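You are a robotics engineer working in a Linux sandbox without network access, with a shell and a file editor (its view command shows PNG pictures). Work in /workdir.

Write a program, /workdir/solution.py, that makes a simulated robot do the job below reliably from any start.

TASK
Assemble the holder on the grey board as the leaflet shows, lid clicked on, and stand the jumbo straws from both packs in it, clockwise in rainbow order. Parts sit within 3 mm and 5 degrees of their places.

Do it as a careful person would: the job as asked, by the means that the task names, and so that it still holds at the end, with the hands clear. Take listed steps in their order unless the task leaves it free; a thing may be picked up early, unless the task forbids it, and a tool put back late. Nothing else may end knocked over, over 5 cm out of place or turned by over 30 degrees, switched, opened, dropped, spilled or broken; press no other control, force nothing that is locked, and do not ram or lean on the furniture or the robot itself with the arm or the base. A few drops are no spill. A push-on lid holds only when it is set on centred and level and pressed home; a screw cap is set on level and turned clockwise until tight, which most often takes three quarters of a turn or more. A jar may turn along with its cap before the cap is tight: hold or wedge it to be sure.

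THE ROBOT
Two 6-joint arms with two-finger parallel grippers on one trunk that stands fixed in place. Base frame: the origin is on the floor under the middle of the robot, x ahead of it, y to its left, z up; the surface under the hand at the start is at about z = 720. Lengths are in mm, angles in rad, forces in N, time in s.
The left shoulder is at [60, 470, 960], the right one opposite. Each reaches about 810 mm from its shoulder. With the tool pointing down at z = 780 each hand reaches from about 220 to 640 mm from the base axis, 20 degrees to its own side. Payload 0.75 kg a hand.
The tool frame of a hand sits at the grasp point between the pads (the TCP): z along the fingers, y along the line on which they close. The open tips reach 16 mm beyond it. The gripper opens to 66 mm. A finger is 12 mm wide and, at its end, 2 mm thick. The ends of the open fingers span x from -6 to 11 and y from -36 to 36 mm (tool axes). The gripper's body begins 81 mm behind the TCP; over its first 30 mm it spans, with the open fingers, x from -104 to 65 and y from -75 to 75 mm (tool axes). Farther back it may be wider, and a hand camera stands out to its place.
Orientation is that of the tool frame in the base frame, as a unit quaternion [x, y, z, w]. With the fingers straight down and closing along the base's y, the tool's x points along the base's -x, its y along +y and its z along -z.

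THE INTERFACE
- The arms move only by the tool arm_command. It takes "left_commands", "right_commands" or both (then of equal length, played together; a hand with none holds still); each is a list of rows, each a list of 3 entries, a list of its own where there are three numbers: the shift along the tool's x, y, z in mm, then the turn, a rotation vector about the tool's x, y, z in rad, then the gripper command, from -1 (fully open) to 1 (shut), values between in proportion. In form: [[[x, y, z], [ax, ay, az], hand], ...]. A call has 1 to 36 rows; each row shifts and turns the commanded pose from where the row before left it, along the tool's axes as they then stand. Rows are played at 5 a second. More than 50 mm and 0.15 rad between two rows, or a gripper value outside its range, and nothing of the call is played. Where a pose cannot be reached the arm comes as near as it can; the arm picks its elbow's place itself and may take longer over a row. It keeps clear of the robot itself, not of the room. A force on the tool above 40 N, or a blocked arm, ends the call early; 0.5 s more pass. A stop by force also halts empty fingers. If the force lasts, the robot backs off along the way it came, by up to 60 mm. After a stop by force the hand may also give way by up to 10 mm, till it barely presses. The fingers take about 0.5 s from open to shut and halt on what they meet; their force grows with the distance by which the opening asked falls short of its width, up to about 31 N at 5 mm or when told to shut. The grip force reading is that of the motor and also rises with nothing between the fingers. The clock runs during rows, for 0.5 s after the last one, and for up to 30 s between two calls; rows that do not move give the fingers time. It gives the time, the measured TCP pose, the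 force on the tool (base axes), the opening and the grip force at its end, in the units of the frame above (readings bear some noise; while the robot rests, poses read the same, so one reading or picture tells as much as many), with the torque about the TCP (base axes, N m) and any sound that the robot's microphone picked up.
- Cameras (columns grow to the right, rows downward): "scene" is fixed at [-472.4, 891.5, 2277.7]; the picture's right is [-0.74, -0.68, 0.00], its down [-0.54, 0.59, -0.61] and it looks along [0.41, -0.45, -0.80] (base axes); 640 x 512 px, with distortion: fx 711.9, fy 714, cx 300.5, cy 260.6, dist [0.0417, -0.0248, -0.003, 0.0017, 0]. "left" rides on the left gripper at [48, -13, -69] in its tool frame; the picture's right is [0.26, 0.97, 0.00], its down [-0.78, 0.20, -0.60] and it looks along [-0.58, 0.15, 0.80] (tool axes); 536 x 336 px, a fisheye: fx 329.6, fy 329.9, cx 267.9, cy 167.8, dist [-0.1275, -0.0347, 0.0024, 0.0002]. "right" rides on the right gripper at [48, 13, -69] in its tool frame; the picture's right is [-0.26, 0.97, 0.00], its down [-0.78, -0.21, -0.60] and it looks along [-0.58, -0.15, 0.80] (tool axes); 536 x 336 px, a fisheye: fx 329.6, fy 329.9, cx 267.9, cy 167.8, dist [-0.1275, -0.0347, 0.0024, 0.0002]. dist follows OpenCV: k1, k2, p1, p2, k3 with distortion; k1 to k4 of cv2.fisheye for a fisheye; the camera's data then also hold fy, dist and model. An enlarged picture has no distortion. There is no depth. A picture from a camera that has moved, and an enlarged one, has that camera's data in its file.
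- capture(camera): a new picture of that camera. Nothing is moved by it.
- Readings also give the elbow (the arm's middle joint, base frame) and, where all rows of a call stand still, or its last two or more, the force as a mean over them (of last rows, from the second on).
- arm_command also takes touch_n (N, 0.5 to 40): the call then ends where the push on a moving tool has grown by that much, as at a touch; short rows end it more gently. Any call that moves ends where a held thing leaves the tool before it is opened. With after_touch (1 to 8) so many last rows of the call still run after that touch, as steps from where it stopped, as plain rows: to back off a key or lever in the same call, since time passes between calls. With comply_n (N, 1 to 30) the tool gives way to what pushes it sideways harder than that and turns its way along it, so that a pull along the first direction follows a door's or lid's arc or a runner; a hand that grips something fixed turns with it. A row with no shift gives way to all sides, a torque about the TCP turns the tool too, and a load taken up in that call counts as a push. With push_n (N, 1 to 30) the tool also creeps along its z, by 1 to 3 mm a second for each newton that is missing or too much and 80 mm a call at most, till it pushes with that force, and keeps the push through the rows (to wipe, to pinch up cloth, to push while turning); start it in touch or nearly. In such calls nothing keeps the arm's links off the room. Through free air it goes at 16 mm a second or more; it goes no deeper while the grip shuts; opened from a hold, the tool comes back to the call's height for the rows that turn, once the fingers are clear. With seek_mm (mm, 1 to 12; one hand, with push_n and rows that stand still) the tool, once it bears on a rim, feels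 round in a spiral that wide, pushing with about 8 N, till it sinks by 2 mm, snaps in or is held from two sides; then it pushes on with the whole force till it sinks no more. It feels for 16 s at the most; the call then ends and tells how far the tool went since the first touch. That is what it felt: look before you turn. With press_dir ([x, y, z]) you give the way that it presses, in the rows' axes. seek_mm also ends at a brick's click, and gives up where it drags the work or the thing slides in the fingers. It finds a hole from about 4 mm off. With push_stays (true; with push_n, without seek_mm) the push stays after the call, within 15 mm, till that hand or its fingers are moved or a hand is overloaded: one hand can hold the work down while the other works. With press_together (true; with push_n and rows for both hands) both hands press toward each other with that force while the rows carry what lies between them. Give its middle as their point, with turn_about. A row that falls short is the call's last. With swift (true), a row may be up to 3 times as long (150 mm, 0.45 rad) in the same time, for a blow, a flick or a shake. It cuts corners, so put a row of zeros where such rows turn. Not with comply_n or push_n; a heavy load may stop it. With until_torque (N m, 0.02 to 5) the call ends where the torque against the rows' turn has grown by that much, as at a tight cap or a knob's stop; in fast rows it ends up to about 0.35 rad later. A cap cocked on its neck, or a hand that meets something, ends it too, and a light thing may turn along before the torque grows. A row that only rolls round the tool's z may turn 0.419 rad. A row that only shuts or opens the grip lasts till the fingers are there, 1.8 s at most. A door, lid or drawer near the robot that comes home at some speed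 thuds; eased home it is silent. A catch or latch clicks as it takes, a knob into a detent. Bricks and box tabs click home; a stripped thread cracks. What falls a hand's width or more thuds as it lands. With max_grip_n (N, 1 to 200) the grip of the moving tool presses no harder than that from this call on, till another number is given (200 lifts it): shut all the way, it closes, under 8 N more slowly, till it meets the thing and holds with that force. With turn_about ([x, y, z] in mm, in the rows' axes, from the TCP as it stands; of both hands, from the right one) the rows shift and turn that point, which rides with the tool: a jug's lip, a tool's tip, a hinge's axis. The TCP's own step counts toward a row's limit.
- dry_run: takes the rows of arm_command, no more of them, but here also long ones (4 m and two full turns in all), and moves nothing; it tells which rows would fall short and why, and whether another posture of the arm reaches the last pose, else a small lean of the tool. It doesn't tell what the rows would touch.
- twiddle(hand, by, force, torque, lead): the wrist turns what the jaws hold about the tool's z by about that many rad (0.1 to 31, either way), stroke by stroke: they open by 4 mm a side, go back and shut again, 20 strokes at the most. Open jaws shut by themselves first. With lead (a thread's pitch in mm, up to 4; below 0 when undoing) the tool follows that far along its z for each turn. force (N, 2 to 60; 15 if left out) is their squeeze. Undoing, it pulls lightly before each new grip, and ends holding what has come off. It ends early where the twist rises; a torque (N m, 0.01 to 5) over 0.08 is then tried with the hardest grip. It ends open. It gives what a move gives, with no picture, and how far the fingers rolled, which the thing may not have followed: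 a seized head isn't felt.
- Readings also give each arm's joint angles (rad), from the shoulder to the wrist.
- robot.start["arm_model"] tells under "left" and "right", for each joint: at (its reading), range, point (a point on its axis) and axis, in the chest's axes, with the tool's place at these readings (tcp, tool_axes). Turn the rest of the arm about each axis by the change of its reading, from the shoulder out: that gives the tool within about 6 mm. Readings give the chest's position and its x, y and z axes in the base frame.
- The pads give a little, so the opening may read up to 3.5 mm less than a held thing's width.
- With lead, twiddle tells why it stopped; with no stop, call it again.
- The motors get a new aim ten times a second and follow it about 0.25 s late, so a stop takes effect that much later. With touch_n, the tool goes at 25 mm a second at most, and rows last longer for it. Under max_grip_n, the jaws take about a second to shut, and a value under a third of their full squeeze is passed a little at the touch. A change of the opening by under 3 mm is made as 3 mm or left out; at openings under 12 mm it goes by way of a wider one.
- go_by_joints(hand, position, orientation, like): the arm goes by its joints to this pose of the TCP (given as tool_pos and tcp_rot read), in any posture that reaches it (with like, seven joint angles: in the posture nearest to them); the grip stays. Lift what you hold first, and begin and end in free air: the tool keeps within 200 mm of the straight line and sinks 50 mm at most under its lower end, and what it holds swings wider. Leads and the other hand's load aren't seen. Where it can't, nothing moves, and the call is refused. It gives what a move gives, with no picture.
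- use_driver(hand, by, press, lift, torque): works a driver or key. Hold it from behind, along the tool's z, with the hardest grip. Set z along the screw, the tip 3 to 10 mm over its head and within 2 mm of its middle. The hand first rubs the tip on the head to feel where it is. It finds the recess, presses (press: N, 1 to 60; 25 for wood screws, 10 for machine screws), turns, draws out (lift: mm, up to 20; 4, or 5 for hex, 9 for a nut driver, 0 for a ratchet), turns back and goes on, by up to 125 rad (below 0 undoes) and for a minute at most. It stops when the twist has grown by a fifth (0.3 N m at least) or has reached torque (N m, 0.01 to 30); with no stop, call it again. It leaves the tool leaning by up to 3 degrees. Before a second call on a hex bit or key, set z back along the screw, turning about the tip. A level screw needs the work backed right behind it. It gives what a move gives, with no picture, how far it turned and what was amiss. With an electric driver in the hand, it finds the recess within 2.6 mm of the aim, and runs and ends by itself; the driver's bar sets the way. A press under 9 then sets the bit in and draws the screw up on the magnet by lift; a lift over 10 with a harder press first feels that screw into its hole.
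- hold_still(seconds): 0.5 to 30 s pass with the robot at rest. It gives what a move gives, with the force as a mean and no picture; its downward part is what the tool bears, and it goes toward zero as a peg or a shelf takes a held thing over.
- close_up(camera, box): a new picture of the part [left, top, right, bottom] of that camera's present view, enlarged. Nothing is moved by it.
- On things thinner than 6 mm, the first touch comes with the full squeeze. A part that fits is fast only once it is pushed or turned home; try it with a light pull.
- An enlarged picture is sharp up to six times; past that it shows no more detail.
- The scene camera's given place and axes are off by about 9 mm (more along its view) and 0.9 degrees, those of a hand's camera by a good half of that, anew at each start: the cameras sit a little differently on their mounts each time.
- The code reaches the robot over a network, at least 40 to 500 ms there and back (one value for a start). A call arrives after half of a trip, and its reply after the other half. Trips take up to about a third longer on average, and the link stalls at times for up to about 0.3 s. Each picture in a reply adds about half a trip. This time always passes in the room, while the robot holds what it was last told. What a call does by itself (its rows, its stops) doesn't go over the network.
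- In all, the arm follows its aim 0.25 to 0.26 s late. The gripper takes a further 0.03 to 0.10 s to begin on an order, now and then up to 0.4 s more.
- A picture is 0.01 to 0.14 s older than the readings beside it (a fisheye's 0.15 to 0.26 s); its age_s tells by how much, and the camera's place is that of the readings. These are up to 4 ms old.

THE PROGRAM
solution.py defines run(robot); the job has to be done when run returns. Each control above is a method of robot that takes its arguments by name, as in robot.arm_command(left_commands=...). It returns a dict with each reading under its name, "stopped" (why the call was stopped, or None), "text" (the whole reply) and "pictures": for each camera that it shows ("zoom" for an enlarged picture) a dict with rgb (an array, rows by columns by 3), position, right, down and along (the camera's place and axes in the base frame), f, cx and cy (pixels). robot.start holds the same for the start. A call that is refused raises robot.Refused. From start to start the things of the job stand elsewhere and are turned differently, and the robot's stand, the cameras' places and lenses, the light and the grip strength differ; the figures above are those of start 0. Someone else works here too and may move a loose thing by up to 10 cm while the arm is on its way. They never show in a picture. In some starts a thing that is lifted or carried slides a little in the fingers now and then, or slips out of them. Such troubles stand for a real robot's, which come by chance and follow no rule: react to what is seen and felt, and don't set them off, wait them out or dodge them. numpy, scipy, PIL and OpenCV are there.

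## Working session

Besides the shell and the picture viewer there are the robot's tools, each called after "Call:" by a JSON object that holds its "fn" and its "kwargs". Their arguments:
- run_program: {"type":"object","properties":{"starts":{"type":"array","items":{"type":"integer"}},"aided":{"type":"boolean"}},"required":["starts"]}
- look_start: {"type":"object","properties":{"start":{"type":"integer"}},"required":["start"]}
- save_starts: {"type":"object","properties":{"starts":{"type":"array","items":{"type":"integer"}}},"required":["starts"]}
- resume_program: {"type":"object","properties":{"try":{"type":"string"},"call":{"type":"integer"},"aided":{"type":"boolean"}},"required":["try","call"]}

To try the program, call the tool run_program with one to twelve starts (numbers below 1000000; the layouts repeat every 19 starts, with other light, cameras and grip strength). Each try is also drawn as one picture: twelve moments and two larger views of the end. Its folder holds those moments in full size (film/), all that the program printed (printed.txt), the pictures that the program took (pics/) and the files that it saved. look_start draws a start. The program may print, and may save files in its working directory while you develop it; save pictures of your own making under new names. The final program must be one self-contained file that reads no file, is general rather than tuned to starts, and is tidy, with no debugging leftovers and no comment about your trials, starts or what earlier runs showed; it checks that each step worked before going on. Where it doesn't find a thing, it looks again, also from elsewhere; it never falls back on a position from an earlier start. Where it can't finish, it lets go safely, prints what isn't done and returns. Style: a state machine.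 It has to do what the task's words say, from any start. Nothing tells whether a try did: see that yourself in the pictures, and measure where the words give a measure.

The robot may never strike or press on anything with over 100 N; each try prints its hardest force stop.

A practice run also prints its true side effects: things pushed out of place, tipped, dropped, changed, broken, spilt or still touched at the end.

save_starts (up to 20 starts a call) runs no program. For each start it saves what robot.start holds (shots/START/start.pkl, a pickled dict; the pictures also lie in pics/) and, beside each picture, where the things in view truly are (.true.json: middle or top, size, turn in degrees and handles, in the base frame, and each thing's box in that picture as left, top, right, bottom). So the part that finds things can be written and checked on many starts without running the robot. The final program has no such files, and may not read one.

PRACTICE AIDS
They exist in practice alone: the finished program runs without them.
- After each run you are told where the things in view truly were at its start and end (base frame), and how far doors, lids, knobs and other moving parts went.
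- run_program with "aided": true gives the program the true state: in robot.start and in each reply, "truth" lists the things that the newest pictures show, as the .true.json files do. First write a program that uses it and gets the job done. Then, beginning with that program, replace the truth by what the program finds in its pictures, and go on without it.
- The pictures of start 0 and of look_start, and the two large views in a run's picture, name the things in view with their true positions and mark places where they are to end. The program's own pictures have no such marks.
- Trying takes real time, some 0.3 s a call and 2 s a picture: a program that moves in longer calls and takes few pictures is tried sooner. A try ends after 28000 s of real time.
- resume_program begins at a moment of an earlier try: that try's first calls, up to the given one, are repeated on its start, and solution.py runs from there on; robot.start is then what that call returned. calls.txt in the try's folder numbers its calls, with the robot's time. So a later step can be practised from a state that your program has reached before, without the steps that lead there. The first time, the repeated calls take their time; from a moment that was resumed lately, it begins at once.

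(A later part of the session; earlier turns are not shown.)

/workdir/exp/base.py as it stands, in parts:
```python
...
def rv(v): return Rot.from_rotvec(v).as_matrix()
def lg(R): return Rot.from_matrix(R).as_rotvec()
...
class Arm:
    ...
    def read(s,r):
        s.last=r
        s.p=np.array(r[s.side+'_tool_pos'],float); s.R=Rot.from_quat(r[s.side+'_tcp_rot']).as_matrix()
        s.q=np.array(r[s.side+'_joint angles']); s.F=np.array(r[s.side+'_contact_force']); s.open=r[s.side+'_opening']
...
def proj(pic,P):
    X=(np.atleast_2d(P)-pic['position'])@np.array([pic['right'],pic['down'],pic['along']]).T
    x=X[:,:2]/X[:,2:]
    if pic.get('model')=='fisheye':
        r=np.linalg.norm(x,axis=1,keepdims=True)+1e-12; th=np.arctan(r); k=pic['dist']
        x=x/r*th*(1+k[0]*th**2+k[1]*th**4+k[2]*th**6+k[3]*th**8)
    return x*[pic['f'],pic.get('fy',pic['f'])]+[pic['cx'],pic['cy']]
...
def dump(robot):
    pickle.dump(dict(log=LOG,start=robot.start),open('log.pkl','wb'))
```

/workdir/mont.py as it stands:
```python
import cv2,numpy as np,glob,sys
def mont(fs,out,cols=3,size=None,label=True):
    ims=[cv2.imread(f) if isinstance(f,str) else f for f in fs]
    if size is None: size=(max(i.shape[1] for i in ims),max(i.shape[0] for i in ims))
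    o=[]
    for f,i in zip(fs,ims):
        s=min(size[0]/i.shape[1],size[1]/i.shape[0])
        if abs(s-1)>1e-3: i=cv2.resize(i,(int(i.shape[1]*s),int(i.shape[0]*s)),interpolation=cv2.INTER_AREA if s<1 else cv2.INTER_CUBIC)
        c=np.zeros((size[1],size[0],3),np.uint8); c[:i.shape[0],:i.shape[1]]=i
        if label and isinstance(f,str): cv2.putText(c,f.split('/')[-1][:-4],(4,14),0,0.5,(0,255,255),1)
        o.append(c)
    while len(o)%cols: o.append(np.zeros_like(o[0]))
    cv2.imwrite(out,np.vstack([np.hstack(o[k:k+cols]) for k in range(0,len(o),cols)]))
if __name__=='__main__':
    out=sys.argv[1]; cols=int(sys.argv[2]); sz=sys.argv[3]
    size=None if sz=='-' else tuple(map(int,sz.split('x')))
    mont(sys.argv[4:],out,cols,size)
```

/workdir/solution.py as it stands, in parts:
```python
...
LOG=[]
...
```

View /workdir/v/a.png

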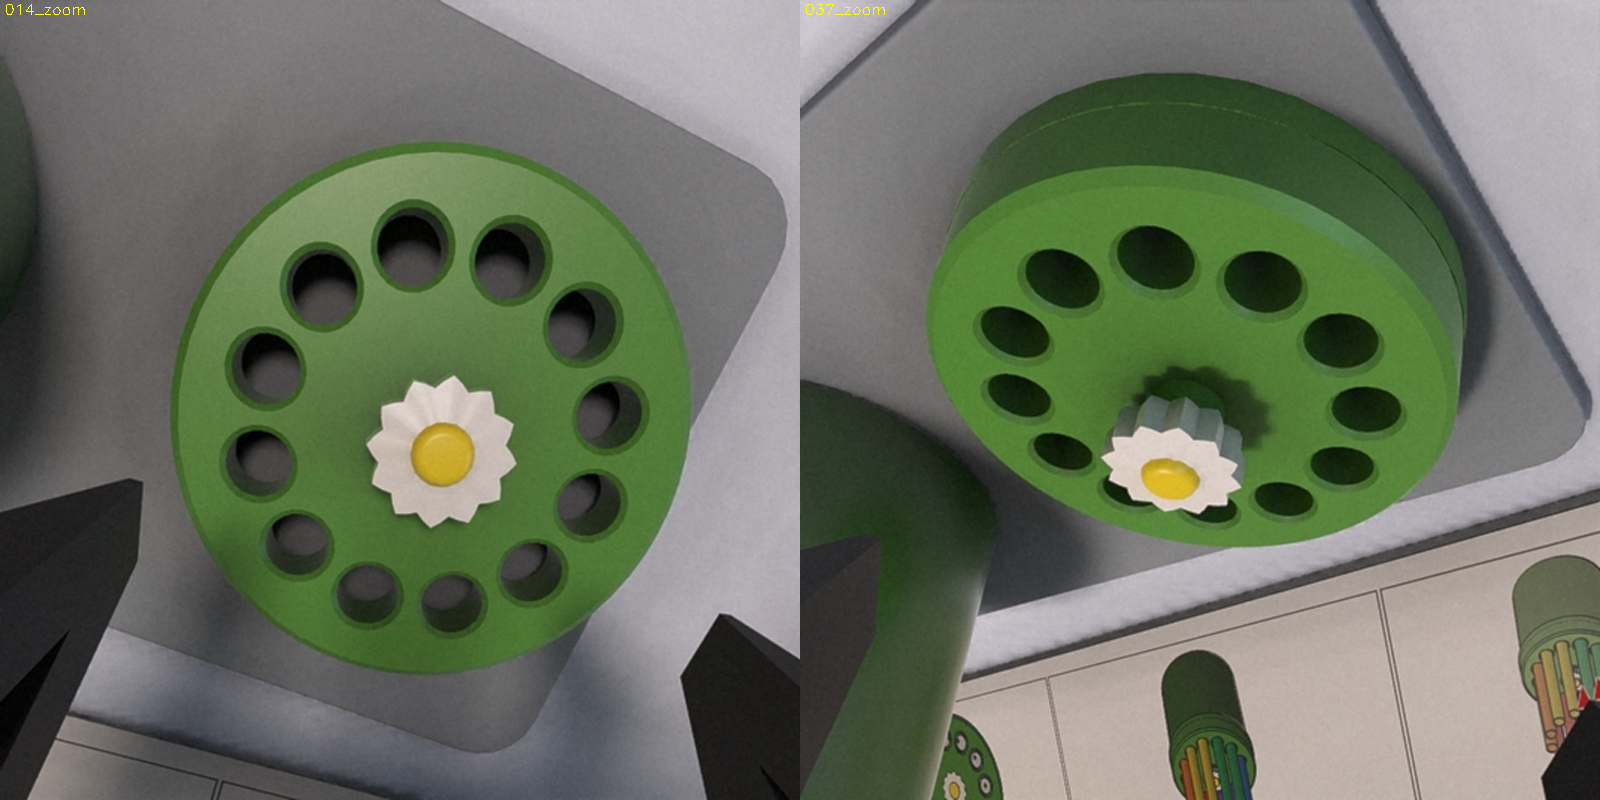

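```bash
cd /workdir; cat > exp/fitlid0.py <<'EOF'
import numpy as np, cv2, pickle, sys
from scipy.ndimage import map_coordinates
from scipy.optimize import least_squares
exec(open('exp/base.py').read())
def camR(pic):
    M=np.array([pic['right'],pic['down'],pic['along']]).T
    u,s,v=np.linalg.svd(M); return u@v
def pj(pic,X): return X[...,:2]/X[...,2:]*pic['f']+[pic['cx'],pic['cy']]
D0=dict(Rh=36.,ri=6.75,zi=-1.2,Ro=53.5,zo=-2.,Rs=14.,Rv=11.8,zs=16.)
def model(D,cam):
    "points (N,3), outward normals(N,3), group"
    P=[];N=[];G=[]
    a=np.radians(np.arange(0,360,20.))
    for k in range(12):
        c=D['Rh']*np.array([np.cos(k*np.pi/6),np.sin(k*np.pi/6),0])
        n=np.c_[np.cos(a),np.sin(a),0*a]
        P.append(c+n*D['ri']+[0,0,D['zi']]);N.append(n);G+=[0]*len(a)
    a=np.radians(np.arange(0,360,4.)); n=np.c_[np.cos(a),np.sin(a),0*a]
    P.append(n*D['Ro']+[0,0,D['zo']]);N.append(n);G+=[1]*len(a)
    a=np.arange(25)*np.pi/12; r=np.where(np.arange(25)%2==0,D['Rs'],D['Rv'])
    V=np.c_[r*np.cos(a),r*np.sin(a),0*a+D['zs']]
    for t in (0.3,0.7):
        P.append(V[:-1]*(1-t)+V[1:]*t); e=V[1:]-V[:-1]; n=np.c_[e[:,1],-e[:,0],0*e[:,0]]; N.append(n/np.linalg.norm(n,axis=1)[:,None]); G+=[2]*24
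    return np.vstack(P),np.vstack(N),np.array(G)
def visible(P,N,G,cam):
    v=cam-P; v/=np.linalg.norm(v,axis=1)[:,None]; s=(v*N).sum(1)
    ok=np.where(G==0,s<0.8*v[:,2],s<0)
    for z in (8,12,16):
        Q=P+v*((z-P[:,2])/v[:,2])[:,None]
        ok&=(G==2)|(np.hypot(Q[:,0],Q[:,1])>16)
    return ok
def edges(pic,ch,R,t,D,rng):
    cam=-R.T@t
    P,N,G=model(D,cam); ok=visible(P,N,G,cam)
    T=np.cross([0,0,1.],N)
    u=pj(pic,P@R.T+t); tu=pj(pic,(P+0.1*T)@R.T+t)-u; n=np.c_[-tu[:,1],tu[:,0]]; n/=np.linalg.norm(n,axis=1)[:,None]
    n*=np.sign(((pj(pic,(P+0.1*N)@R.T+t)-u)*n).sum(1))[:,None]
    s=np.arange(-rng-1,rng+1.01,0.5); S=u[:,None]+n[:,None]*s[:,None]
    prof=np.zeros(S.shape[:2])
    for g in range(3): prof[G==g]=map_coordinates(ch[g],[S[G==g,:,1],S[G==g,:,0]],order=1,mode='nearest')
    gr=prof[:,2:]-prof[:,:-2]; s=s[1:-1]
    k=np.clip(gr.argmax(1),1,len(s)-2); i=np.arange(len(k)); a,b,c=gr[i,k-1],gr[i,k],gr[i,k+1]
    off=s[k]+0.5*np.clip((a-c)/(2*(a-2*b+c)-1e-9),-1,1)
    ok&=(b>1.5)&(u>2).all(1)&(u<533).all(1)
    return np.where(ok)[0],(u+n*off[:,None])[ok],n[ok]
def fit(pic,lid,yaw,D):
    im=cv2.GaussianBlur(pic['rgb'].astype(np.float32),(0,0),1.0); r,g,b=im.transpose(2,0,1)
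    gn=g-0.5*(r+b); ch=[gn,-gn,-b]
    Rc=camR(pic); R=Rc.T@rv([0,0,yaw]); t=Rc.T@(lid-pic['position'])
    ye=((np.minimum(r,g)-b>50)&(r>g*0.95)).astype(np.uint8); n,l,st,ce=cv2.connectedComponentsWithStats(ye)
    u0=pj(pic,R@[0,0,18]+t); k=min([k for k in range(1,n) if st[k,4]>150],key=lambda k:np.linalg.norm(ce[k]-u0))
    t=t+np.r_[(ce[k]-u0)*t[2]/pic['f'],0]
    for rng in (12,10,8,6,4,3,2,2):
        idx,e,n=edges(pic,ch,R,t,D,rng); P=model(D,None)[0][idx]
        f=lambda x:((pj(pic,P@(rv(x[:3])@R).T+t+x[3:])-e)*n).sum(1)
        o=least_squares(f,np.zeros(6),loss='cauchy',f_scale=rng/4); R=rv(o.x[:3])@R; t=t+o.x[3:]
    return R,t,idx,e,n,np.median(abs(o.fun))
if __name__=='__main__':
    runs=[('runs/007_start5',[430,172,747.],-94),('runs/007_start0',[325,193,747.],-88)]
    D=dict(D0); keys=[k for k in D if k not in('Ro','zi')]
    for it in range(3):
        fs=[]
        for run,lid,yaw in runs:
            L=[l for l in pickle.load(open(run+'/log.pkl','rb'))['log'] if l['tag']=='lid']
            for l in L: fs.append((run,l,np.array(lid),np.radians(yaw))+fit(l['pic'],np.array(lid),np.radians(yaw),D))
        def f(x):
            DD=dict(D); DD.update(zip(keys,x[:len(keys)])); P=model(DD,None)[0]; out=[]
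            for j,(run,l,lid,yaw,R,t,idx,e,n,_) in enumerate(fs):
                y=x[len(keys)+6*j:][:6]
                out.append(((pj(l['pic'],P[idx]@(rv(y[:3])@R).T+t+y[3:])-e)*n).sum(1))
            return np.concatenate(out)
        o=least_squares(f,np.r_[[D[k] for k in keys],np.zeros(6*len(fs))],loss='cauchy',f_scale=0.5,max_nfev=8,x_scale='jac')
        D.update(zip(keys,o.x)); print({k:round(float(v),2) for k,v in D.items()},np.median(abs(o.fun)))
    out=[]
    for run,l,lid,yaw,R,t,idx,e,n,res in fs:
        Rw=rv([0,0,yaw])@R.T; pw=lid-Rw@t; Rc=camR(l['pic'])
        dR=Rw@Rc.T; tcp=pw+dR@(l['p']-l['pic']['position'])
        print(run[-1],len(idx),round(res,2),'dpos',tcp-l['p'],'drot',np.degrees(lg(dR)),'tool',np.degrees(l['R'].T@lg(dR)))
        out.append(dict(run=run,q=l['q'],p=l['p'],R=l['R'],Rw=Rw,pw=pw,Rc=Rc,pc=l['pic']['position'],cp=l['cp'],cR=l['cR']))
    pickle.dump(out,open('exp/poses.pkl','wb'))
EOF
time python3 exp/fitlid0.py
```

```text
{'Rh': 36.11, 'ri': 6.72, 'zi': -1.2, 'Ro': 53.5, 'zo': -2.19, 'Rs': 11.7, 'Rv': 14.9, 'zs': 15.21} 0.2004994746282543
{'Rh': 36.23, 'ri': 6.71, 'zi': -1.2, 'Ro': 53.5, 'zo': -2.14, 'Rs': 12.11, 'Rv': 14.12, 'zs': 16.13} 0.12767095428255246
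{'Rh': 36.23, 'ri': 6.71, 'zi': -1.2, 'Ro': 53.5, 'zo': -2.13, 'Rs': 12.05, 'Rv': 14.27, 'zs': 16.17} 0.11981016388528686
5 334 0.11 dpos [-8.85 -6.6  -4.62] drot [-1.43  0.63  4.19] tool [ 2.46  0.66 -3.68]
5 336 0.12 dpos [-7.87 -7.15 -4.77] drot [-1.44  0.61  4.42] tool [ 2.51  0.6  -3.92]
5 334 0.13 dpos [-8.81 -6.92 -5.05] drot [-1.42  0.49  4.24] tool [ 2.56  0.57 -3.66]
5 334 0.09 dpos [-8.77 -6.63 -4.33] drot [-1.48  0.57  3.9 ] tool [ 2.52  0.65 -3.31]
5 334 0.1 dpos [-8.39 -7.   -4.31] drot [-1.48  0.67  4.12] tool [ 2.48  0.65 -3.61]
5 336 0.11 dpos [-11.24  -0.27  -6.09] drot [-2.03  0.53  4.14] tool [ 2.81 -1.06 -3.54]
5 336 0.12 dpos [-8.81  6.   -7.71] drot [-2.54  0.85  4.32] tool [ 1.99 -2.61 -3.88]
5 296 0.11 dpos [-6.41  3.36 -7.23] drot [-2.56  1.35  4.81] tool [ 0.57 -2.61 -4.94]
5 298 0.12 dpos [-8.   -1.78 -8.21] drot [-2.61  1.04  4.95] tool [ 1.75 -1.1  -5.31]
5 296 0.17 dpos [-5.92 -5.48 -9.16] drot [-2.35  0.91  4.79] tool [ 1.46  0.92 -5.13]
5 241 0.23 dpos [-3.96 -2.4  -9.77] drot [-2.76  1.4   5.17] tool [ 0.66  0.46 -5.97]
5 226 0.2 dpos [-2.29  0.63 -7.54] drot [-2.53  1.44  5.01] tool [-0.43 -1.43 -5.6 ]
5 220 0.19 dpos [-3.11  1.53 -6.06] drot [-2.28  1.81  4.96] tool [-1.29 -2.58 -4.98]
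5 305 0.11 dpos [-7.69  5.11 -7.96] drot [-2.9   1.24  4.64] tool [ 0.71 -3.08 -4.64]
5 306 0.13 dpos [-9.36 -1.5  -6.46] drot [-2.45  0.82  4.32] tool [ 2.38 -1.17 -4.28]
5 332 0.12 dpos [-5.45 -8.98 -5.34] drot [-1.47  0.73  4.18] tool [ 1.83  1.19 -3.92]
5 334 0.1 dpos [ 2.57 -8.46 -5.08] drot [-1.35  1.4   4.55] tool [-0.07  1.84 -4.59]
5 334 0.11 dpos [ 5.38 -6.01 -5.51] drot [-1.39  1.56  4.58] tool [-0.79  1.44 -4.76]
5 334 0.1 dpos [-5.47 -8.95 -5.08] drot [-1.5   0.78  4.46] tool [ 1.89  1.26 -4.19]
5 334 0.11 dpos [-8.79 -6.71 -4.52] drot [-1.46  0.57  4.34] tool [ 2.54  0.59 -3.81]
0 336 0.09 dpos [-6.3  -1.56  1.23] drot [-0.32  0.81  0.98] tool [ 0.55  0.81 -0.87]
0 338 0.09 dpos [-5.86 -1.47  1.03] drot [-0.25  0.82  1.1 ] tool [ 0.51  0.82 -1.  ]
0 336 0.1 dpos [-6.08 -1.63  1.18] drot [-0.26  0.8   1.01] tool [ 0.52  0.82 -0.89]
0 336 0.1 dpos [-6.57 -1.54  1.63] drot [-0.29  0.86  0.85] tool [ 0.5   0.88 -0.72]
0 334 0.1 dpos [-6.37 -1.58  1.12] drot [-0.25  0.82  0.97] tool [ 0.48  0.82 -0.88]
0 336 0.12 dpos [-6.43  3.72  0.78] drot [-0.27  0.56  0.97] tool [ 0.81  0.21 -0.79]
0 335 0.14 dpos [-2.47  7.3   0.14] drot [-0.41  0.32  1.08] tool [ 0.6  -0.41 -0.95]
0 296 0.14 dpos [-1.23  6.98 -2.16] drot [-0.54  0.55  1.38] tool [ 0.32 -0.54 -1.45]
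0 297 0.16 dpos [-5.44  4.62 -2.51] drot [-0.33  0.69  1.32] tool [ 0.49  0.27 -1.42]
0 297 0.22 dpos [-6.37  0.77 -2.76] drot [-0.44  0.84  1.23] tool [ 0.21  0.85 -1.28]
0 245 0.26 dpos [-4.22  3.82 -4.74] drot [-0.23  1.01  1.55] tool [-0.15  0.9  -1.63]
0 226 0.26 dpos [-1.86  5.37 -4.01] drot [-0.47  0.84  1.43] tool [ 0.1   0.03 -1.72]
0 222 0.21 dpos [ 1.86  5.53 -2.62] drot [-0.48  0.54  1.34] tool [-0.28 -0.56 -1.39]
0 303 0.16 dpos [-0.96  7.28 -1.4 ] drot [-0.6   0.45  1.16] tool [ 0.34 -0.66 -1.16]
0 307 0.12 dpos [-6.05  4.09 -1.45] drot [-0.37  0.52  1.17] tool [ 0.63  0.12 -1.17]
0 334 0.13 dpos [-5.76 -3.28  0.41] drot [-0.35  0.94  1.07] tool [ 0.2   1.   -1.05]
0 332 0.12 dpos [-0.55 -5.97  0.25] drot [-0.69  1.08  1.12] tool [-0.59  1.03 -1.22]
0 334 0.14 dpos [ 1.86 -5.29  0.13] drot [-0.75  1.03  1.14] tool [-0.83  0.75 -1.29]
0 334 0.1 dpos [-5.22 -3.26  0.51] drot [-0.36  0.94  1.04] tool [ 0.19  1.01 -1.02]
0 336 0.11 dpos [-6.25 -1.74  1.07] drot [-0.25  0.84  0.97] tool [ 0.49  0.85 -0.86]
real	0m15.120s
user	0m18.949s
sys	0m0.722s
```

```bash
cd /workdir; cat > exp/kin.py <<'EOF'
import numpy as np, pickle
from scipy.optimize import least_squares
exec(open('exp/base.py').read())
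def chain(am,side):
    m=am[side]; keep=[0,1,3,4,5,6]
    return dict(at=np.array(m['at'])[keep],pt=np.array(m['point'])[keep]+[0,0,960],ax=np.array(m['axis'])[keep],tcp=np.array(m['tcp'])+[0,0,960],R=np.array(m['tool_axes']).T)
def fk(c,q):
    R=np.eye(3);t=np.zeros(3);A=[];P=[]
    for k in range(6):
        a=c['ax'][k]/np.linalg.norm(c['ax'][k]); A.append(R@a);P.append(R@c['pt'][k]+t)
        Q=rv(a*(q[k]-c['at'][k])); t=t+R@(c['pt'][k]-Q@c['pt'][k]); R=R@Q
    return R@c['tcp']+t,R@c['R'],np.array(A),np.array(P)
def ik(c,p,R,q):
    q=np.array(q,float)
    for i in range(6):
        p1,R1,A,P=fk(c,q); J=np.vstack([np.cross(A,p1-P).T,A.T]); q=q+np.linalg.solve(J,np.r_[p-p1,lg(R@R1.T)])
    return q
if __name__=='__main__':
    D=pickle.load(open('exp/poses.pkl','rb'))
    for run in ('runs/007_start5','runs/007_start0'):
        s=pickle.load(open(run+'/log.pkl','rb'))['start']; c=chain(s['arm_model'],'left')
        p,R,A,P=fk(c,np.zeros(6)); print(p,R,A,P,sep='\n') if run[-1]=='5' else 0
        d=[x for x in D if x['run']==run]
        for x in d:
            x['q6']=np.delete(x['q'],2); x['qi']=ik(c,x['p'],x['R'],x['q6']); x['qc']=ik(c,x['cp'],x['cR'],x['q6'])
        print('ik-q',np.array([x['qi']-x['q6'] for x in d]).std(0)*1000,np.array([x['qi']-x['q6'] for x in d]).mean(0)*1000)
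        if run[-1]=='5': print('lag mrad\n',np.array([x['qc']-x['qi'] for x in d]).T*1000)
        for mode in range(4):
            def f(z,raw=False):
                out=[]
                for x in d:
                    p,R,A,P=fk(c,x['qi'])
                    pts=np.array([(P[1]+P[2])/2,P[3],P[4]+0.4*(p-P[4])]); ms=[0.9,0.9,1.1]; first=[1,2,4]
                    tau=np.array([sum(m*9.81*np.cross(pt-P[k],[0,0,-1])@A[k]/1000 for pt,m,fi in zip(pts,ms,(1,3,5)) if fi>=k) for k in range(6)])
                    dq=z[:6]/1000
                    if mode>=1: dq=dq+z[15:21]/1000*tau
                    if mode>=2: dq=dq+z[21:27]/1000*np.tanh((x['qc']-x['qi'])/0.003)
                    if mode>=3: dq=dq+z[27:33]/1000*(x['qi']-d[0]['qi'])
                    p2,R2,_,_=fk(c,x['qi']+dq)
                    pc=p2+R2@(x['R'].T@(x['pc']-x['p'])+z[6:9]); Rc=R2@rv(z[9:12]/1000)@x['R'].T@x['Rc']
                    lid=np.array([430,172,747.]) if run[-1]=='5' else np.array([325,193,747.])
                    Rw=rv([0,0,z[14]/1000])@x['Rw']; tl=x['Rw'].T@(lid-x['pw'])
                    out.append(np.r_[pc+Rc@tl-lid-[z[12],z[13],z[33]],lg(Rc@Rw.T)*100])
                out=np.array(out)
                if raw: return out
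                return np.r_[out.ravel()/0.3,z[:6]/40,z[6:9]/4,z[9:12]/7,z[12:14]/0.3,z[14]/5,z[15:21]/10,z[21:27]/5,z[27:33]/20,z[33]/0.5]
            o=least_squares(f,np.zeros(34)); z=o.x
            print(mode,'rms',f(z,True).std(0),'off',z[:6],'cam',z[6:9],z[9:12],'\n    comp',z[15:21],'back',z[21:27],'scale',z[27:33])
EOF
time python3 exp/kin.py
```

```text
[ 119.21  469.99 1759.79]
[[ 1.  0. -0.]
 [-0.  1. -0.]
 [ 0.  0.  1.]]
[[ 0.  0. -1.]
 [ 0.  1.  0.]
 [ 0.  1. -0.]
 [ 0.  0. -1.]
 [-0.  1.  0.]
 [ 0.  0. -1.]]
[[  60.    470.    912.  ]
 [  60.    470.    960.  ]
 [ 119.52  470.04 1259.96]
 [ 119.39  469.98 1460.  ]
 [ 119.4   469.95 1559.96]
 [ 119.38  469.93 1664.78]]
ik-q [0.61 0.97 1.3  1.19 1.35 1.37] [-0.05  0.23 -0.14  0.22  0.72  0.08]
lag mrad
 [[ -4.36  -2.58   3.85   3.94  -1.33   4.14   1.98  -3.33   0.75  -3.03  -3.02  -9.05  -5.67   0.42   2.93  -5.05  -4.85   1.41   1.8   -4.4 ]
 [  4.11   7.16 -25.32 -19.65  -6.41  -7.57 -28.41 -16.75 -14.14   9.91 -14.58   7.42   9.02   5.87 -21.19   5.04 -24.73 -24.94   1.95   0.35]
 [ -1.8    8.82   0.72 -21.98  26.94  15.98  16.46   5.4    6.4   -9.09  11.41   2.41  -6.7   -7.94   9.59  -1.62   8.8   12.75  -3.8    1.21]
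 [  6.52   4.1    4.59   5.74   1.26  -2.33  -4.93   9.74   4.6    7.28   4.75 -17.03  -5.41  -2.13  -0.83   5.87   2.58   2.11  -0.08   1.53]
 [ -5.28  -9.71  -6.61   9.03 -14.87  -4.19  -9.49  -3.3   -4.72   0.85 -16.3    8.23  -1.52   1.6   -4.87  -3.7   -4.58  -3.22   1.46  -3.86]
 [ -3.83  -1.45   6.55   7.84  -2.14  -0.79  -1.52  -9.35  -2.95  -5.03 -10.11  12.45  -9.16   0.91   3.78   3.04   4.05   2.5   -1.94  -7.03]]
0 rms [0.3  0.41 0.27 0.16 0.15 0.23] off [-13.45  -3.64   5.96  43.45  -6.96  46.48] cam [ 5.92 -5.16  8.54] [  1.68 -10.34  -0.97] 
    comp [0. 0. 0. 0. 0. 0.] back [0. 0. 0. 0. 0. 0.] scale [0. 0. 0. 0. 0. 0.]
1 rms [0.3  0.33 0.28 0.14 0.17 0.23] off [-13.81 -10.04   9.57  44.45  -7.23  45.37] cam [ 6.   -5.16  8.69] [  1.51 -10.5   -1.04] 
    comp [-0.    0.36 -0.11  8.79 -4.06 -0.  ] back [-0.  0.  0.  0.  0.  0.] scale [0. 0. 0. 0. 0. 0.]
2 rms [0.28 0.32 0.27 0.14 0.19 0.18] off [-13.77  -9.48   8.74  44.51  -7.64  45.02] cam [ 6.   -5.14  8.59] [  1.52 -10.28  -1.01] 
    comp [ 0.    0.32  0.13  7.8  -4.23 -0.03] back [-0.19  0.1  -0.02 -0.53  0.1  -2.1 ] scale [0. 0. 0. 0. 0. 0.]
3 rms [0.27 0.3  0.26 0.12 0.16 0.17] off [-14.17  -2.56  17.52  43.56  -7.42  46.04] cam [ 5.82 -5.23  9.38] [  1.41 -10.2   -1.06] 
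    comp [ 0.   -0.59 -1.36 -4.02 -2.3  -0.01] back [-0.26  0.02 -0.28 -0.73 -0.14 -2.09] scale [ 6.35  5.95 -1.93 -5.39 -1.56  0.56]
ik-q [0.71 0.81 0.89 1.68 0.98 1.88] [-0.06 -0.05  0.24  0.01 -0.1  -0.48]
0 rms [0.18 0.16 0.16 0.09 0.14 0.07] off [-8.98 -1.96  2.72 18.63  1.18 11.54] cam [ 6.04 -1.78  0.63] [-3.45  2.14 -0.31] 
    comp [0. 0. 0. 0. 0. 0.] back [0. 0. 0. 0. 0. 0.] scale [0. 0. 0. 0. 0. 0.]
1 rms [0.17 0.16 0.14 0.09 0.13 0.07] off [-8.95  0.23  3.18 18.65  1.33 11.91] cam [ 5.98 -1.78  0.99] [-3.6   2.29 -0.26] 
    comp [ 0.   -0.2  -0.34  0.37  1.5   0.  ] back [0. 0. 0. 0. 0. 0.] scale [0. 0. 0. 0. 0. 0.]
2 rms [0.14 0.15 0.14 0.09 0.12 0.07] off [-9.16 -0.23  3.68 18.36  1.37 10.77] cam [ 6.   -1.79  1.07] [-3.79  2.15 -0.29] 
    comp [ 0.   -0.15 -0.43  0.34  1.58  0.  ] back [-0.   -0.03  0.13  0.59  0.52 -0.85] scale [0. 0. 0. 0. 0. 0.]
3 rms [0.15 0.15 0.12 0.08 0.12 0.06] off [-9.35 -1.05 -4.93 17.56  1.67 10.77] cam [ 5.95 -1.77  1.6 ] [-3.86  2.18 -0.28] 
    comp [ 0.   -0.1   1.38 -1.36 -3.62 -0.  ] back [ 0.03 -0.02  0.13  1.18  0.45 -0.76] scale [ 2.32  3.39  3.88 -1.36 -1.1  -0.27]
real	0m36.951s
user	0m36.956s
sys	0m0.043s
```

```bash
cd /workdir; python3 mont.py v/a.png 5 384x240 $(for i in $(seq 0 18); do echo shots/$i/pics/000_right.png; done) shots/16/pics/000_left.png
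```

```text
(no output)
```

View /workdir/v/a.png

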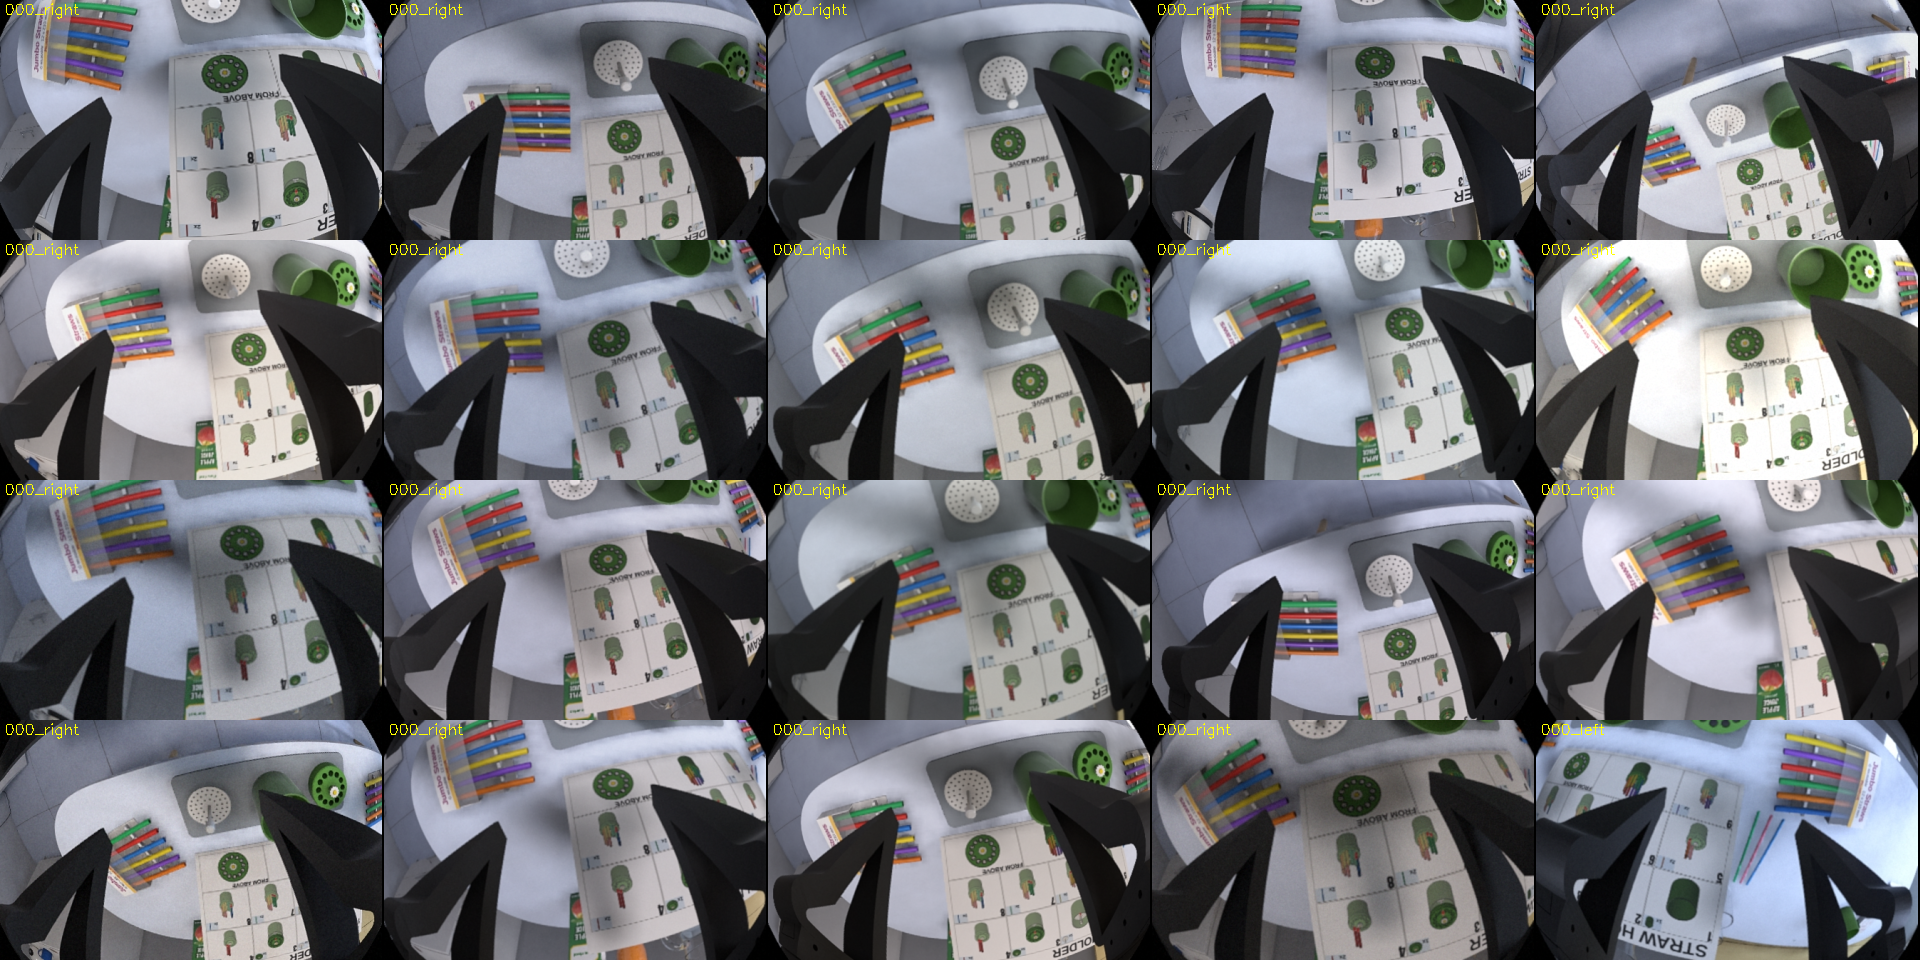

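```bash
mkdir -p /workdir/src; cd /workdir; cat > src/a_geom.py <<'EOF'
import cv2
import numpy as np
from scipy.optimize import least_squares
from scipy.spatial.transform import Rotation

# ---------------------------------------------------------------- geometry
# Poses are 4 x 4 matrices, lengths mm, angles rad. Most helpers take batches.

UP = np.array([0.0, 0.0, 1.0])


def unit(v):
    v = np.asarray(v, float)
    return v / np.maximum(np.linalg.norm(v, axis=-1, keepdims=True), 1e-12)


def wrap(angle, period=2 * np.pi):
    return (angle + period / 2) % period - period / 2


def level(heading):
    """The horizontal unit vector with this heading."""
    return np.stack([np.cos(heading), np.sin(heading), np.zeros_like(heading, float)], -1)


def heading_of(v):
    return np.arctan2(v[..., 1], v[..., 0])


def spin(axis, angle):
    """Rotation about the coordinate axis 0, 1 or 2."""
    angle = np.asarray(angle, float)
    i, j = (axis + 1) % 3, (axis + 2) % 3
    R = np.zeros(angle.shape + (3, 3))
    R[..., axis, axis] = 1
    R[..., i, i] = R[..., j, j] = np.cos(angle)
    R[..., j, i] = np.sin(angle)
    R[..., i, j] = -R[..., j, i]
    return R


def exp_rot(v):
    return Rotation.from_rotvec(np.array(v, float)).as_matrix()


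def log_rot(R):
    return Rotation.from_matrix(np.array(R, float)).as_rotvec()


def pose(R=None, p=(0.0, 0.0, 0.0)):
    R, p = np.eye(3) if R is None else np.asarray(R), np.asarray(p, float)
    T = np.zeros(np.broadcast_shapes(R.shape[:-2], p.shape[:-1]) + (4, 4))
    T[..., :3, :3], T[..., :3, 3], T[..., 3, 3] = R, p, 1
    return T


def invert(T):
    Rt = np.swapaxes(T[..., :3, :3], -1, -2)
    return pose(Rt, -(Rt @ T[..., :3, 3:])[..., 0])


def apply(T, points):
    return np.asarray(points, float) @ np.swapaxes(T[..., :3, :3], -1, -2) + (
        T[:3, 3] if T.ndim == 2 else T[..., None, :3, 3])


def twist(x):
    """The pose with rotation vector x[:3] and shift x[3:]."""
    x = np.asarray(x, float)
    return pose(exp_rot(x[..., :3]), x[..., 3:])


def untwist(T):
    return np.concatenate([log_rot(T[..., :3, :3]), T[..., :3, 3]], -1)


def shifted(T, d):
    return pose(T[:3, :3], T[:3, 3] + d)


def upright(x, y, z, yaw=0.0):
    return pose(spin(2, yaw), [x, y, z])


def tool_axes(heading, tilt):
    """Fingers down with the tool's -x toward heading, then swung up that way by tilt."""
    return spin(2, heading) @ spin(1, np.pi - np.asarray(tilt))


def blend(A, B, step=12.0, turn=0.06):
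    """Poses from A (left out) to B along a straight line."""
    w, d = log_rot(A[:3, :3].T @ B[:3, :3]), B[:3, 3] - A[:3, 3]
    n = max(1, int(np.ceil(max(np.linalg.norm(d) / step, np.linalg.norm(w) / turn))))
    s = np.arange(1, n + 1)[:, None] / n
    return pose(A[:3, :3] @ exp_rot(s * w), A[:3, 3] + s * d)


# -------------------------------------------------------------- kinematics

ELBOW = np.array([59.5, 0.0, 300.0])
FOREARM, HAND = 300.0, 200.0
JOINT_AXES = (2, 1, 1, 2, 1, 2)
LINKS = np.array([[0, 0, 0], ELBOW, [0, 0, FOREARM], [0, 0, 0], [0, 0, 0], [0, 0, HAND]])
JOINT_LOW = np.array([-3.05, -1.81, 0.03, -3.05, -1.83, -3.05])
JOINT_HIGH = np.array([3.05, 1.22, 3.10, 3.05, 2.19, 3.05])


def chain(shoulder, q):
    """Tool pose, joint axes and joint places for joint angles q."""
    q = np.asarray(q, float)
    R, p = np.eye(3), shoulder + np.zeros(q.shape[:-1] + (3,))
    axes, places = [], []
    for k, axis in enumerate(JOINT_AXES):
        R = R @ spin(axis, q[..., k])
        axes.append(R[..., axis])
        places.append(p)
        p = p + R @ LINKS[k]
    return pose(R, p), np.stack(axes, -2), np.stack(places, -2)


def solve_joints(shoulder, T):
    """Elbow-up joint angles for tool pose T; NaN where it is out of reach."""
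    R = T[..., :3, :3]
    w = T[..., :3, 3] - HAND * R[..., 2] - shoulder
    upper, out = np.linalg.norm(ELBOW), np.hypot(w[..., 0], w[..., 1])
    cosine = (out ** 2 + w[..., 2] ** 2 - upper ** 2 - FOREARM ** 2) / (2 * upper * FOREARM)
    bend = np.arccos(np.where(np.abs(cosine) < 1, cosine, np.nan))
    crank = np.arctan2(ELBOW[0], ELBOW[2])
    q1, q3 = heading_of(w), bend + crank
    q2 = np.arctan2(out, w[..., 2]) - crank - np.arctan2(
        FOREARM * np.sin(bend), upper + FOREARM * np.cos(bend))
    M = np.swapaxes(spin(2, q1) @ spin(1, q2 + q3), -1, -2) @ R
    q5 = np.arctan2(np.hypot(M[..., 0, 2], M[..., 1, 2]), M[..., 2, 2])
    return np.stack([q1, q2, q3, np.arctan2(M[..., 1, 2], M[..., 0, 2]), q5,
                     np.arctan2(M[..., 2, 1], -M[..., 2, 0])], -1)


def gravity_load(q):
    """The arm's own weight as a torque on each joint, in N m (approximate masses)."""
    T, axes, places = chain(np.zeros(3), q)
    elbow, wrist = places[..., 2, :], places[..., 3, :]
    load = np.zeros(np.shape(q))
    for kg, centre, joints in ((0.9, elbow / 2, 2), (0.9, (elbow + wrist) / 2, 3),
                               (1.1, 0.6 * wrist + 0.4 * T[..., :3, 3], 6)):
        torque = np.cross(centre[..., None, :] - places, -9.81e-3 * kg * UP)
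        load[..., :joints] += (torque * axes).sum(-1)[..., :joints]
    return load
EOF
cat > exp/e4.py <<'EOF'
import pickle
np.set_printoptions(precision=2,suppress=True,linewidth=200)
def run(robot):
    rng=np.random.default_rng(1); LOG=[]
    SH={'left':np.array([60.,470,960]),'right':np.array([60.,-470,960])}
    def rd(r,s): return pose(Rotation.from_quat(r[s+'_tcp_rot']).as_matrix(),r[s+'_tool_pos'])
    C={s:rd(robot.start,s) for s in SH}
    def go(goal,tag,still=0):
        q0={s:solve_joints(SH[s],C[s]) for s in SH}
        n=int(max(max(np.abs(goal[s]-q0[s]).max()/0.05,1) for s in SH))+1
        cmd={}
        for s in SH:
            rows=[]
            for T in chain(SH[s],np.linspace(q0[s],goal[s],n+1)[1:])[0]:
                x=untwist(invert(C[s])@T); rows.append([x[3:].tolist(),x[:3].tolist(),-1]); C[s]=T
            cmd[s+'_commands']=rows+[[[0,0,0],[0,0,0],-1]]*still
        for k in range(0,n+still,36):
            r=robot.arm_command(**{a:b[k:k+36] for a,b in cmd.items()})
            if r['stopped']: print(r['stopped'])
        r.pop('pictures'); LOG.append((tag,{s:goal[s].copy() for s in SH},r))
    def both(p,R):
        M=np.diag([1.,-1,1]); return {'left':solve_joints(SH['left'],pose(R,p)),'right':solve_joints(SH['right'],pose(M@R@M,M@np.array(p,float)))}
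    go(both([330,330,1080],tool_axes(0,0)),'p')
    for p,R in (([330,400,900],tool_axes(0.8,0.2)),([560,440,920],tool_axes(1.4,0.2)),([400,180,1080],tool_axes(1.8,-1.3)),([500,200,1100],tool_axes(2.0,-1.3)),([480,200,1060],tool_axes(-0.6,0.4))):
        g=both(p,R); go(g,'p'); go(g,'s',2)
        for k in range(5):
            d=rng.choice([-1,1],6)*rng.uniform(0.03,0.05,6)
            g2={s:g[s]+d for s in SH}; go({s:g[s]-d for s in SH},'m'); go(g2,'m'); 
        for k in range(12):
            g2={s:g2[s]-np.sign(d)*0.004 for s in SH}; go(g2,'small')
        go(g2,'s',4)
    pickle.dump(LOG,open('log.pkl','wb'))
EOF
cat src/a_geom.py exp/e4.py > solution.py
```

```text
(no output)
```

Call:
{"fn": "run_program", "kwargs": {"starts": [4,13,2]}}

```text
start 4: the program crashed; ended at 43 s after 32 calls; force stops 0; side effects: none; picture: runs/008_start4/film.png
truly, at the start (base frame, mm): straw holder middle [500.0, -51.0, 778.0], turned -89.0 degrees; drain insert middle [503.0, -186.0, 770.0], turned -89.0 degrees; jumbo straw middle [478.0, 287.0, 737.0], turned 89.0 degrees; jumbo straw middle [506.0, 287.0, 737.0], turned 89.0 degrees; jumbo straw middle [534.0, 286.0, 737.0], turned 89.0 degrees; jumbo straw middle [562.0, 286.0, 737.0], turned 89.0 degrees; jumbo straw middle [590.0, 285.0, 737.0], turned 89.0 degrees; jumbo straw middle [618.0, 285.0, 737.0], turned 89.0 degrees; jumbo straw middle [480.0, -411.0, 737.0], turned -88.0 degrees; jumbo straw middle [508.0, -410.0, 737.0], turned -88.0 degrees; jumbo straw middle [536.0, -409.0, 737.0], turned -88.0 degrees; jumbo straw middle [564.0, -408.0, 737.0], turned -88.0 degrees; jumbo straw middle [592.0, -407.0, 737.0], turned -88.0 degrees; jumbo straw middle [620.0, -406.0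, 737.0], turned -88.0 degrees; holder lid middle [497.0, 86.0, 746.0], turned -89.0 degrees; parts board middle [500.0, -51.0, 723.0], turned -89.0 degrees
truly, at the end (base frame, mm): straw holder middle [500.0, -51.0, 778.0], turned -89.0 degrees; drain insert middle [503.0, -186.0, 770.0], turned -89.0 degrees; jumbo straw middle [478.0, 287.0, 737.0], turned 89.0 degrees; jumbo straw middle [506.0, 287.0, 737.0], turned 89.0 degrees; jumbo straw middle [534.0, 286.0, 737.0], turned 89.0 degrees; jumbo straw middle [562.0, 286.0, 737.0], turned 89.0 degrees; jumbo straw middle [590.0, 285.0, 737.0], turned 89.0 degrees; jumbo straw middle [618.0, 285.0, 737.0], turned 89.0 degrees; jumbo straw middle [480.0, -411.0, 737.0], turned -88.0 degrees; jumbo straw middle [508.0, -410.0, 737.0], turned -88.0 degrees; jumbo straw middle [536.0, -409.0, 737.0], turned -88.0 degrees; jumbo straw middle [564.0, -408.0, 737.0], turned -88.0 degrees; jumbo straw middle [592.0, -407.0, 737.0], turned -88.0 degrees; jumbo straw middle [620.0, -406.0, 737.0], turned -88.0 degrees; holder lid middle [497.0, 86.0, 746.0], turned -89.0 degrees; straw pack middle [551.0, -428.0, 735.0], turned -88.0 degrees
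Traceback (most recent call last):
  File "solution.py", line 175, in run
    g2={s:g[s]+d for s in SH}; go({s:g[s]-d for s in SH},'m'); go(g2,'m');
                                                               ~~^^^^^^^^
  File "solution.py", line 165, in go
    r=robot.arm_command(**{a:b[k:k+36] for a,b in cmd.items()})
Refused: row 2 steps farther than a row can; nothing moved

start 13: the program crashed; ended at 55 s after 32 calls; force stops 0; side effects: none; picture: runs/008_start13/film.png
truly, at the start (base frame, mm): straw holder middle [509.0, 66.0, 778.0], turned -92.0 degrees; drain insert middle [505.0, -69.0, 770.0], turned -92.0 degrees; jumbo straw middle [448.0, 427.0, 737.0], turned 82.0 degrees; jumbo straw middle [476.0, 423.0, 737.0], turned 82.0 degrees; jumbo straw middle [503.0, 419.0, 737.0], turned 82.0 degrees; jumbo straw middle [531.0, 415.0, 737.0], turned 82.0 degrees; jumbo straw middle [559.0, 412.0, 737.0], turned 82.0 degrees; jumbo straw middle [587.0, 408.0, 737.0], turned 82.0 degrees; jumbo straw middle [503.0, -277.0, 737.0], turned -107.0 degrees; jumbo straw middle [530.0, -285.0, 737.0], turned -107.0 degrees; jumbo straw middle [557.0, -293.0, 737.0], turned -107.0 degrees; jumbo straw middle [583.0, -301.0, 737.0], turned -107.0 degrees; jumbo straw middle [610.0, -309.0, 737.0], turned -107.0 degrees; jumbo straw middle [637.0, -317.0, 737.0], turned -107.0 degrees; holder lid middle [513.0, 203.0, 746.0], turned -92.0 degrees; parts board middle [509.0, 66.0, 723.0], turned -92.0 degrees
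truly, at the end (base frame, mm): straw holder middle [509.0, 66.0, 778.0], turned -92.0 degrees; drain insert middle [505.0, -69.0, 770.0], turned -92.0 degrees; jumbo straw middle [448.0, 427.0, 737.0], turned 82.0 degrees; jumbo straw middle [476.0, 423.0, 737.0], turned 82.0 degrees; jumbo straw middle [503.0, 419.0, 737.0], turned 82.0 degrees; jumbo straw middle [531.0, 415.0, 737.0], turned 82.0 degrees; jumbo straw middle [559.0, 412.0, 737.0], turned 82.0 degrees; jumbo straw middle [587.0, 408.0, 737.0], turned 82.0 degrees; jumbo straw middle [503.0, -277.0, 737.0], turned -107.0 degrees; jumbo straw middle [530.0, -285.0, 737.0], turned -107.0 degrees; jumbo straw middle [557.0, -293.0, 737.0], turned -107.0 degrees; jumbo straw middle [583.0, -301.0, 737.0], turned -107.0 degrees; jumbo straw middle [610.0, -309.0, 737.0], turned -107.0 degrees; jumbo straw middle [637.0, -317.0, 737.0], turned -107.0 degrees; holder lid middle [513.0, 203.0, 746.0], turned -92.0 degrees; straw pack middle [520.0, 437.0, 735.0], turned -98.0 degrees
Traceback (most recent call last):
  File "solution.py", line 175, in run
    g2={s:g[s]+d for s in SH}; go({s:g[s]-d for s in SH},'m'); go(g2,'m');
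                                                               ~~^^^^^^^^
  File "solution.py", line 165, in go
    r=robot.arm_command(**{a:b[k:k+36] for a,b in cmd.items()})
Refused: row 2 steps farther than a row can; nothing moved

start 2: the program crashed; ended at 41 s after 32 calls; force stops 0; side effects: none; picture: runs/008_start2/film.png
truly, at the start (base frame, mm): straw holder middle [479.0, 69.0, 778.0], turned -91.0 degrees; drain insert middle [477.0, -66.0, 770.0], turned -91.0 degrees; jumbo straw middle [431.0, 421.0, 737.0], turned 79.0 degrees; jumbo straw middle [459.0, 416.0, 737.0], turned 79.0 degrees; jumbo straw middle [486.0, 411.0, 737.0], turned 79.0 degrees; jumbo straw middle [514.0, 405.0, 737.0], turned 79.0 degrees; jumbo straw middle [541.0, 400.0, 737.0], turned 79.0 degrees; jumbo straw middle [569.0, 395.0, 737.0], turned 79.0 degrees; jumbo straw middle [395.0, -322.0, 737.0], turned -86.0 degrees; jumbo straw middle [423.0, -320.0, 737.0], turned -86.0 degrees; jumbo straw middle [451.0, -318.0, 737.0], turned -86.0 degrees; jumbo straw middle [479.0, -316.0, 737.0], turned -86.0 degrees; jumbo straw middle [507.0, -314.0, 737.0], turned -86.0 degrees; jumbo straw middle [535.0, -313.0, 737.0], turned -86.0 degrees; holder lid middle [480.0, 206.0, 746.0], turned -91.0 degrees; parts board middle [479.0, 69.0, 723.0], turned -91.0 degrees
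truly, at the end (base frame, mm): straw holder middle [479.0, 69.0, 778.0], turned -91.0 degrees; drain insert middle [477.0, -66.0, 770.0], turned -91.0 degrees; jumbo straw middle [431.0, 421.0, 737.0], turned 79.0 degrees; jumbo straw middle [459.0, 416.0, 737.0], turned 79.0 degrees; jumbo straw middle [486.0, 411.0, 737.0], turned 79.0 degrees; jumbo straw middle [514.0, 405.0, 737.0], turned 79.0 degrees; jumbo straw middle [541.0, 400.0, 737.0], turned 79.0 degrees; jumbo straw middle [569.0, 395.0, 737.0], turned 79.0 degrees; jumbo straw middle [395.0, -322.0, 737.0], turned -86.0 degrees; jumbo straw middle [423.0, -320.0, 737.0], turned -86.0 degrees; jumbo straw middle [451.0, -318.0, 737.0], turned -86.0 degrees; jumbo straw middle [479.0, -316.0, 737.0], turned -86.0 degrees; jumbo straw middle [507.0, -314.0, 737.0], turned -86.0 degrees; jumbo straw middle [535.0, -313.0, 737.0], turned -86.0 degrees; holder lid middle [480.0, 206.0, 746.0], turned -91.0 degrees; straw pack middle [504.0, 427.0, 735.0], turned -101.0 degrees
Traceback (most recent call last):
  File "solution.py", line 175, in run
    g2={s:g[s]+d for s in SH}; go({s:g[s]-d for s in SH},'m'); go(g2,'m');
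                                                               ~~^^^^^^^^
  File "solution.py", line 165, in go
    r=robot.arm_command(**{a:b[k:k+36] for a,b in cmd.items()})
Refused: row 2 steps farther than a row can; nothing moved
```

```bash
cd /workdir; sed -i 's|np.abs(goal\[s\]-q0\[s\]).max()/0.05|np.linalg.norm((goal[s]-q0[s])*[1,1,1,.5,.5,.5])/0.04|' exp/e4.py; cat src/a_geom.py exp/e4.py > solution.py
```

```text
(no output)
```

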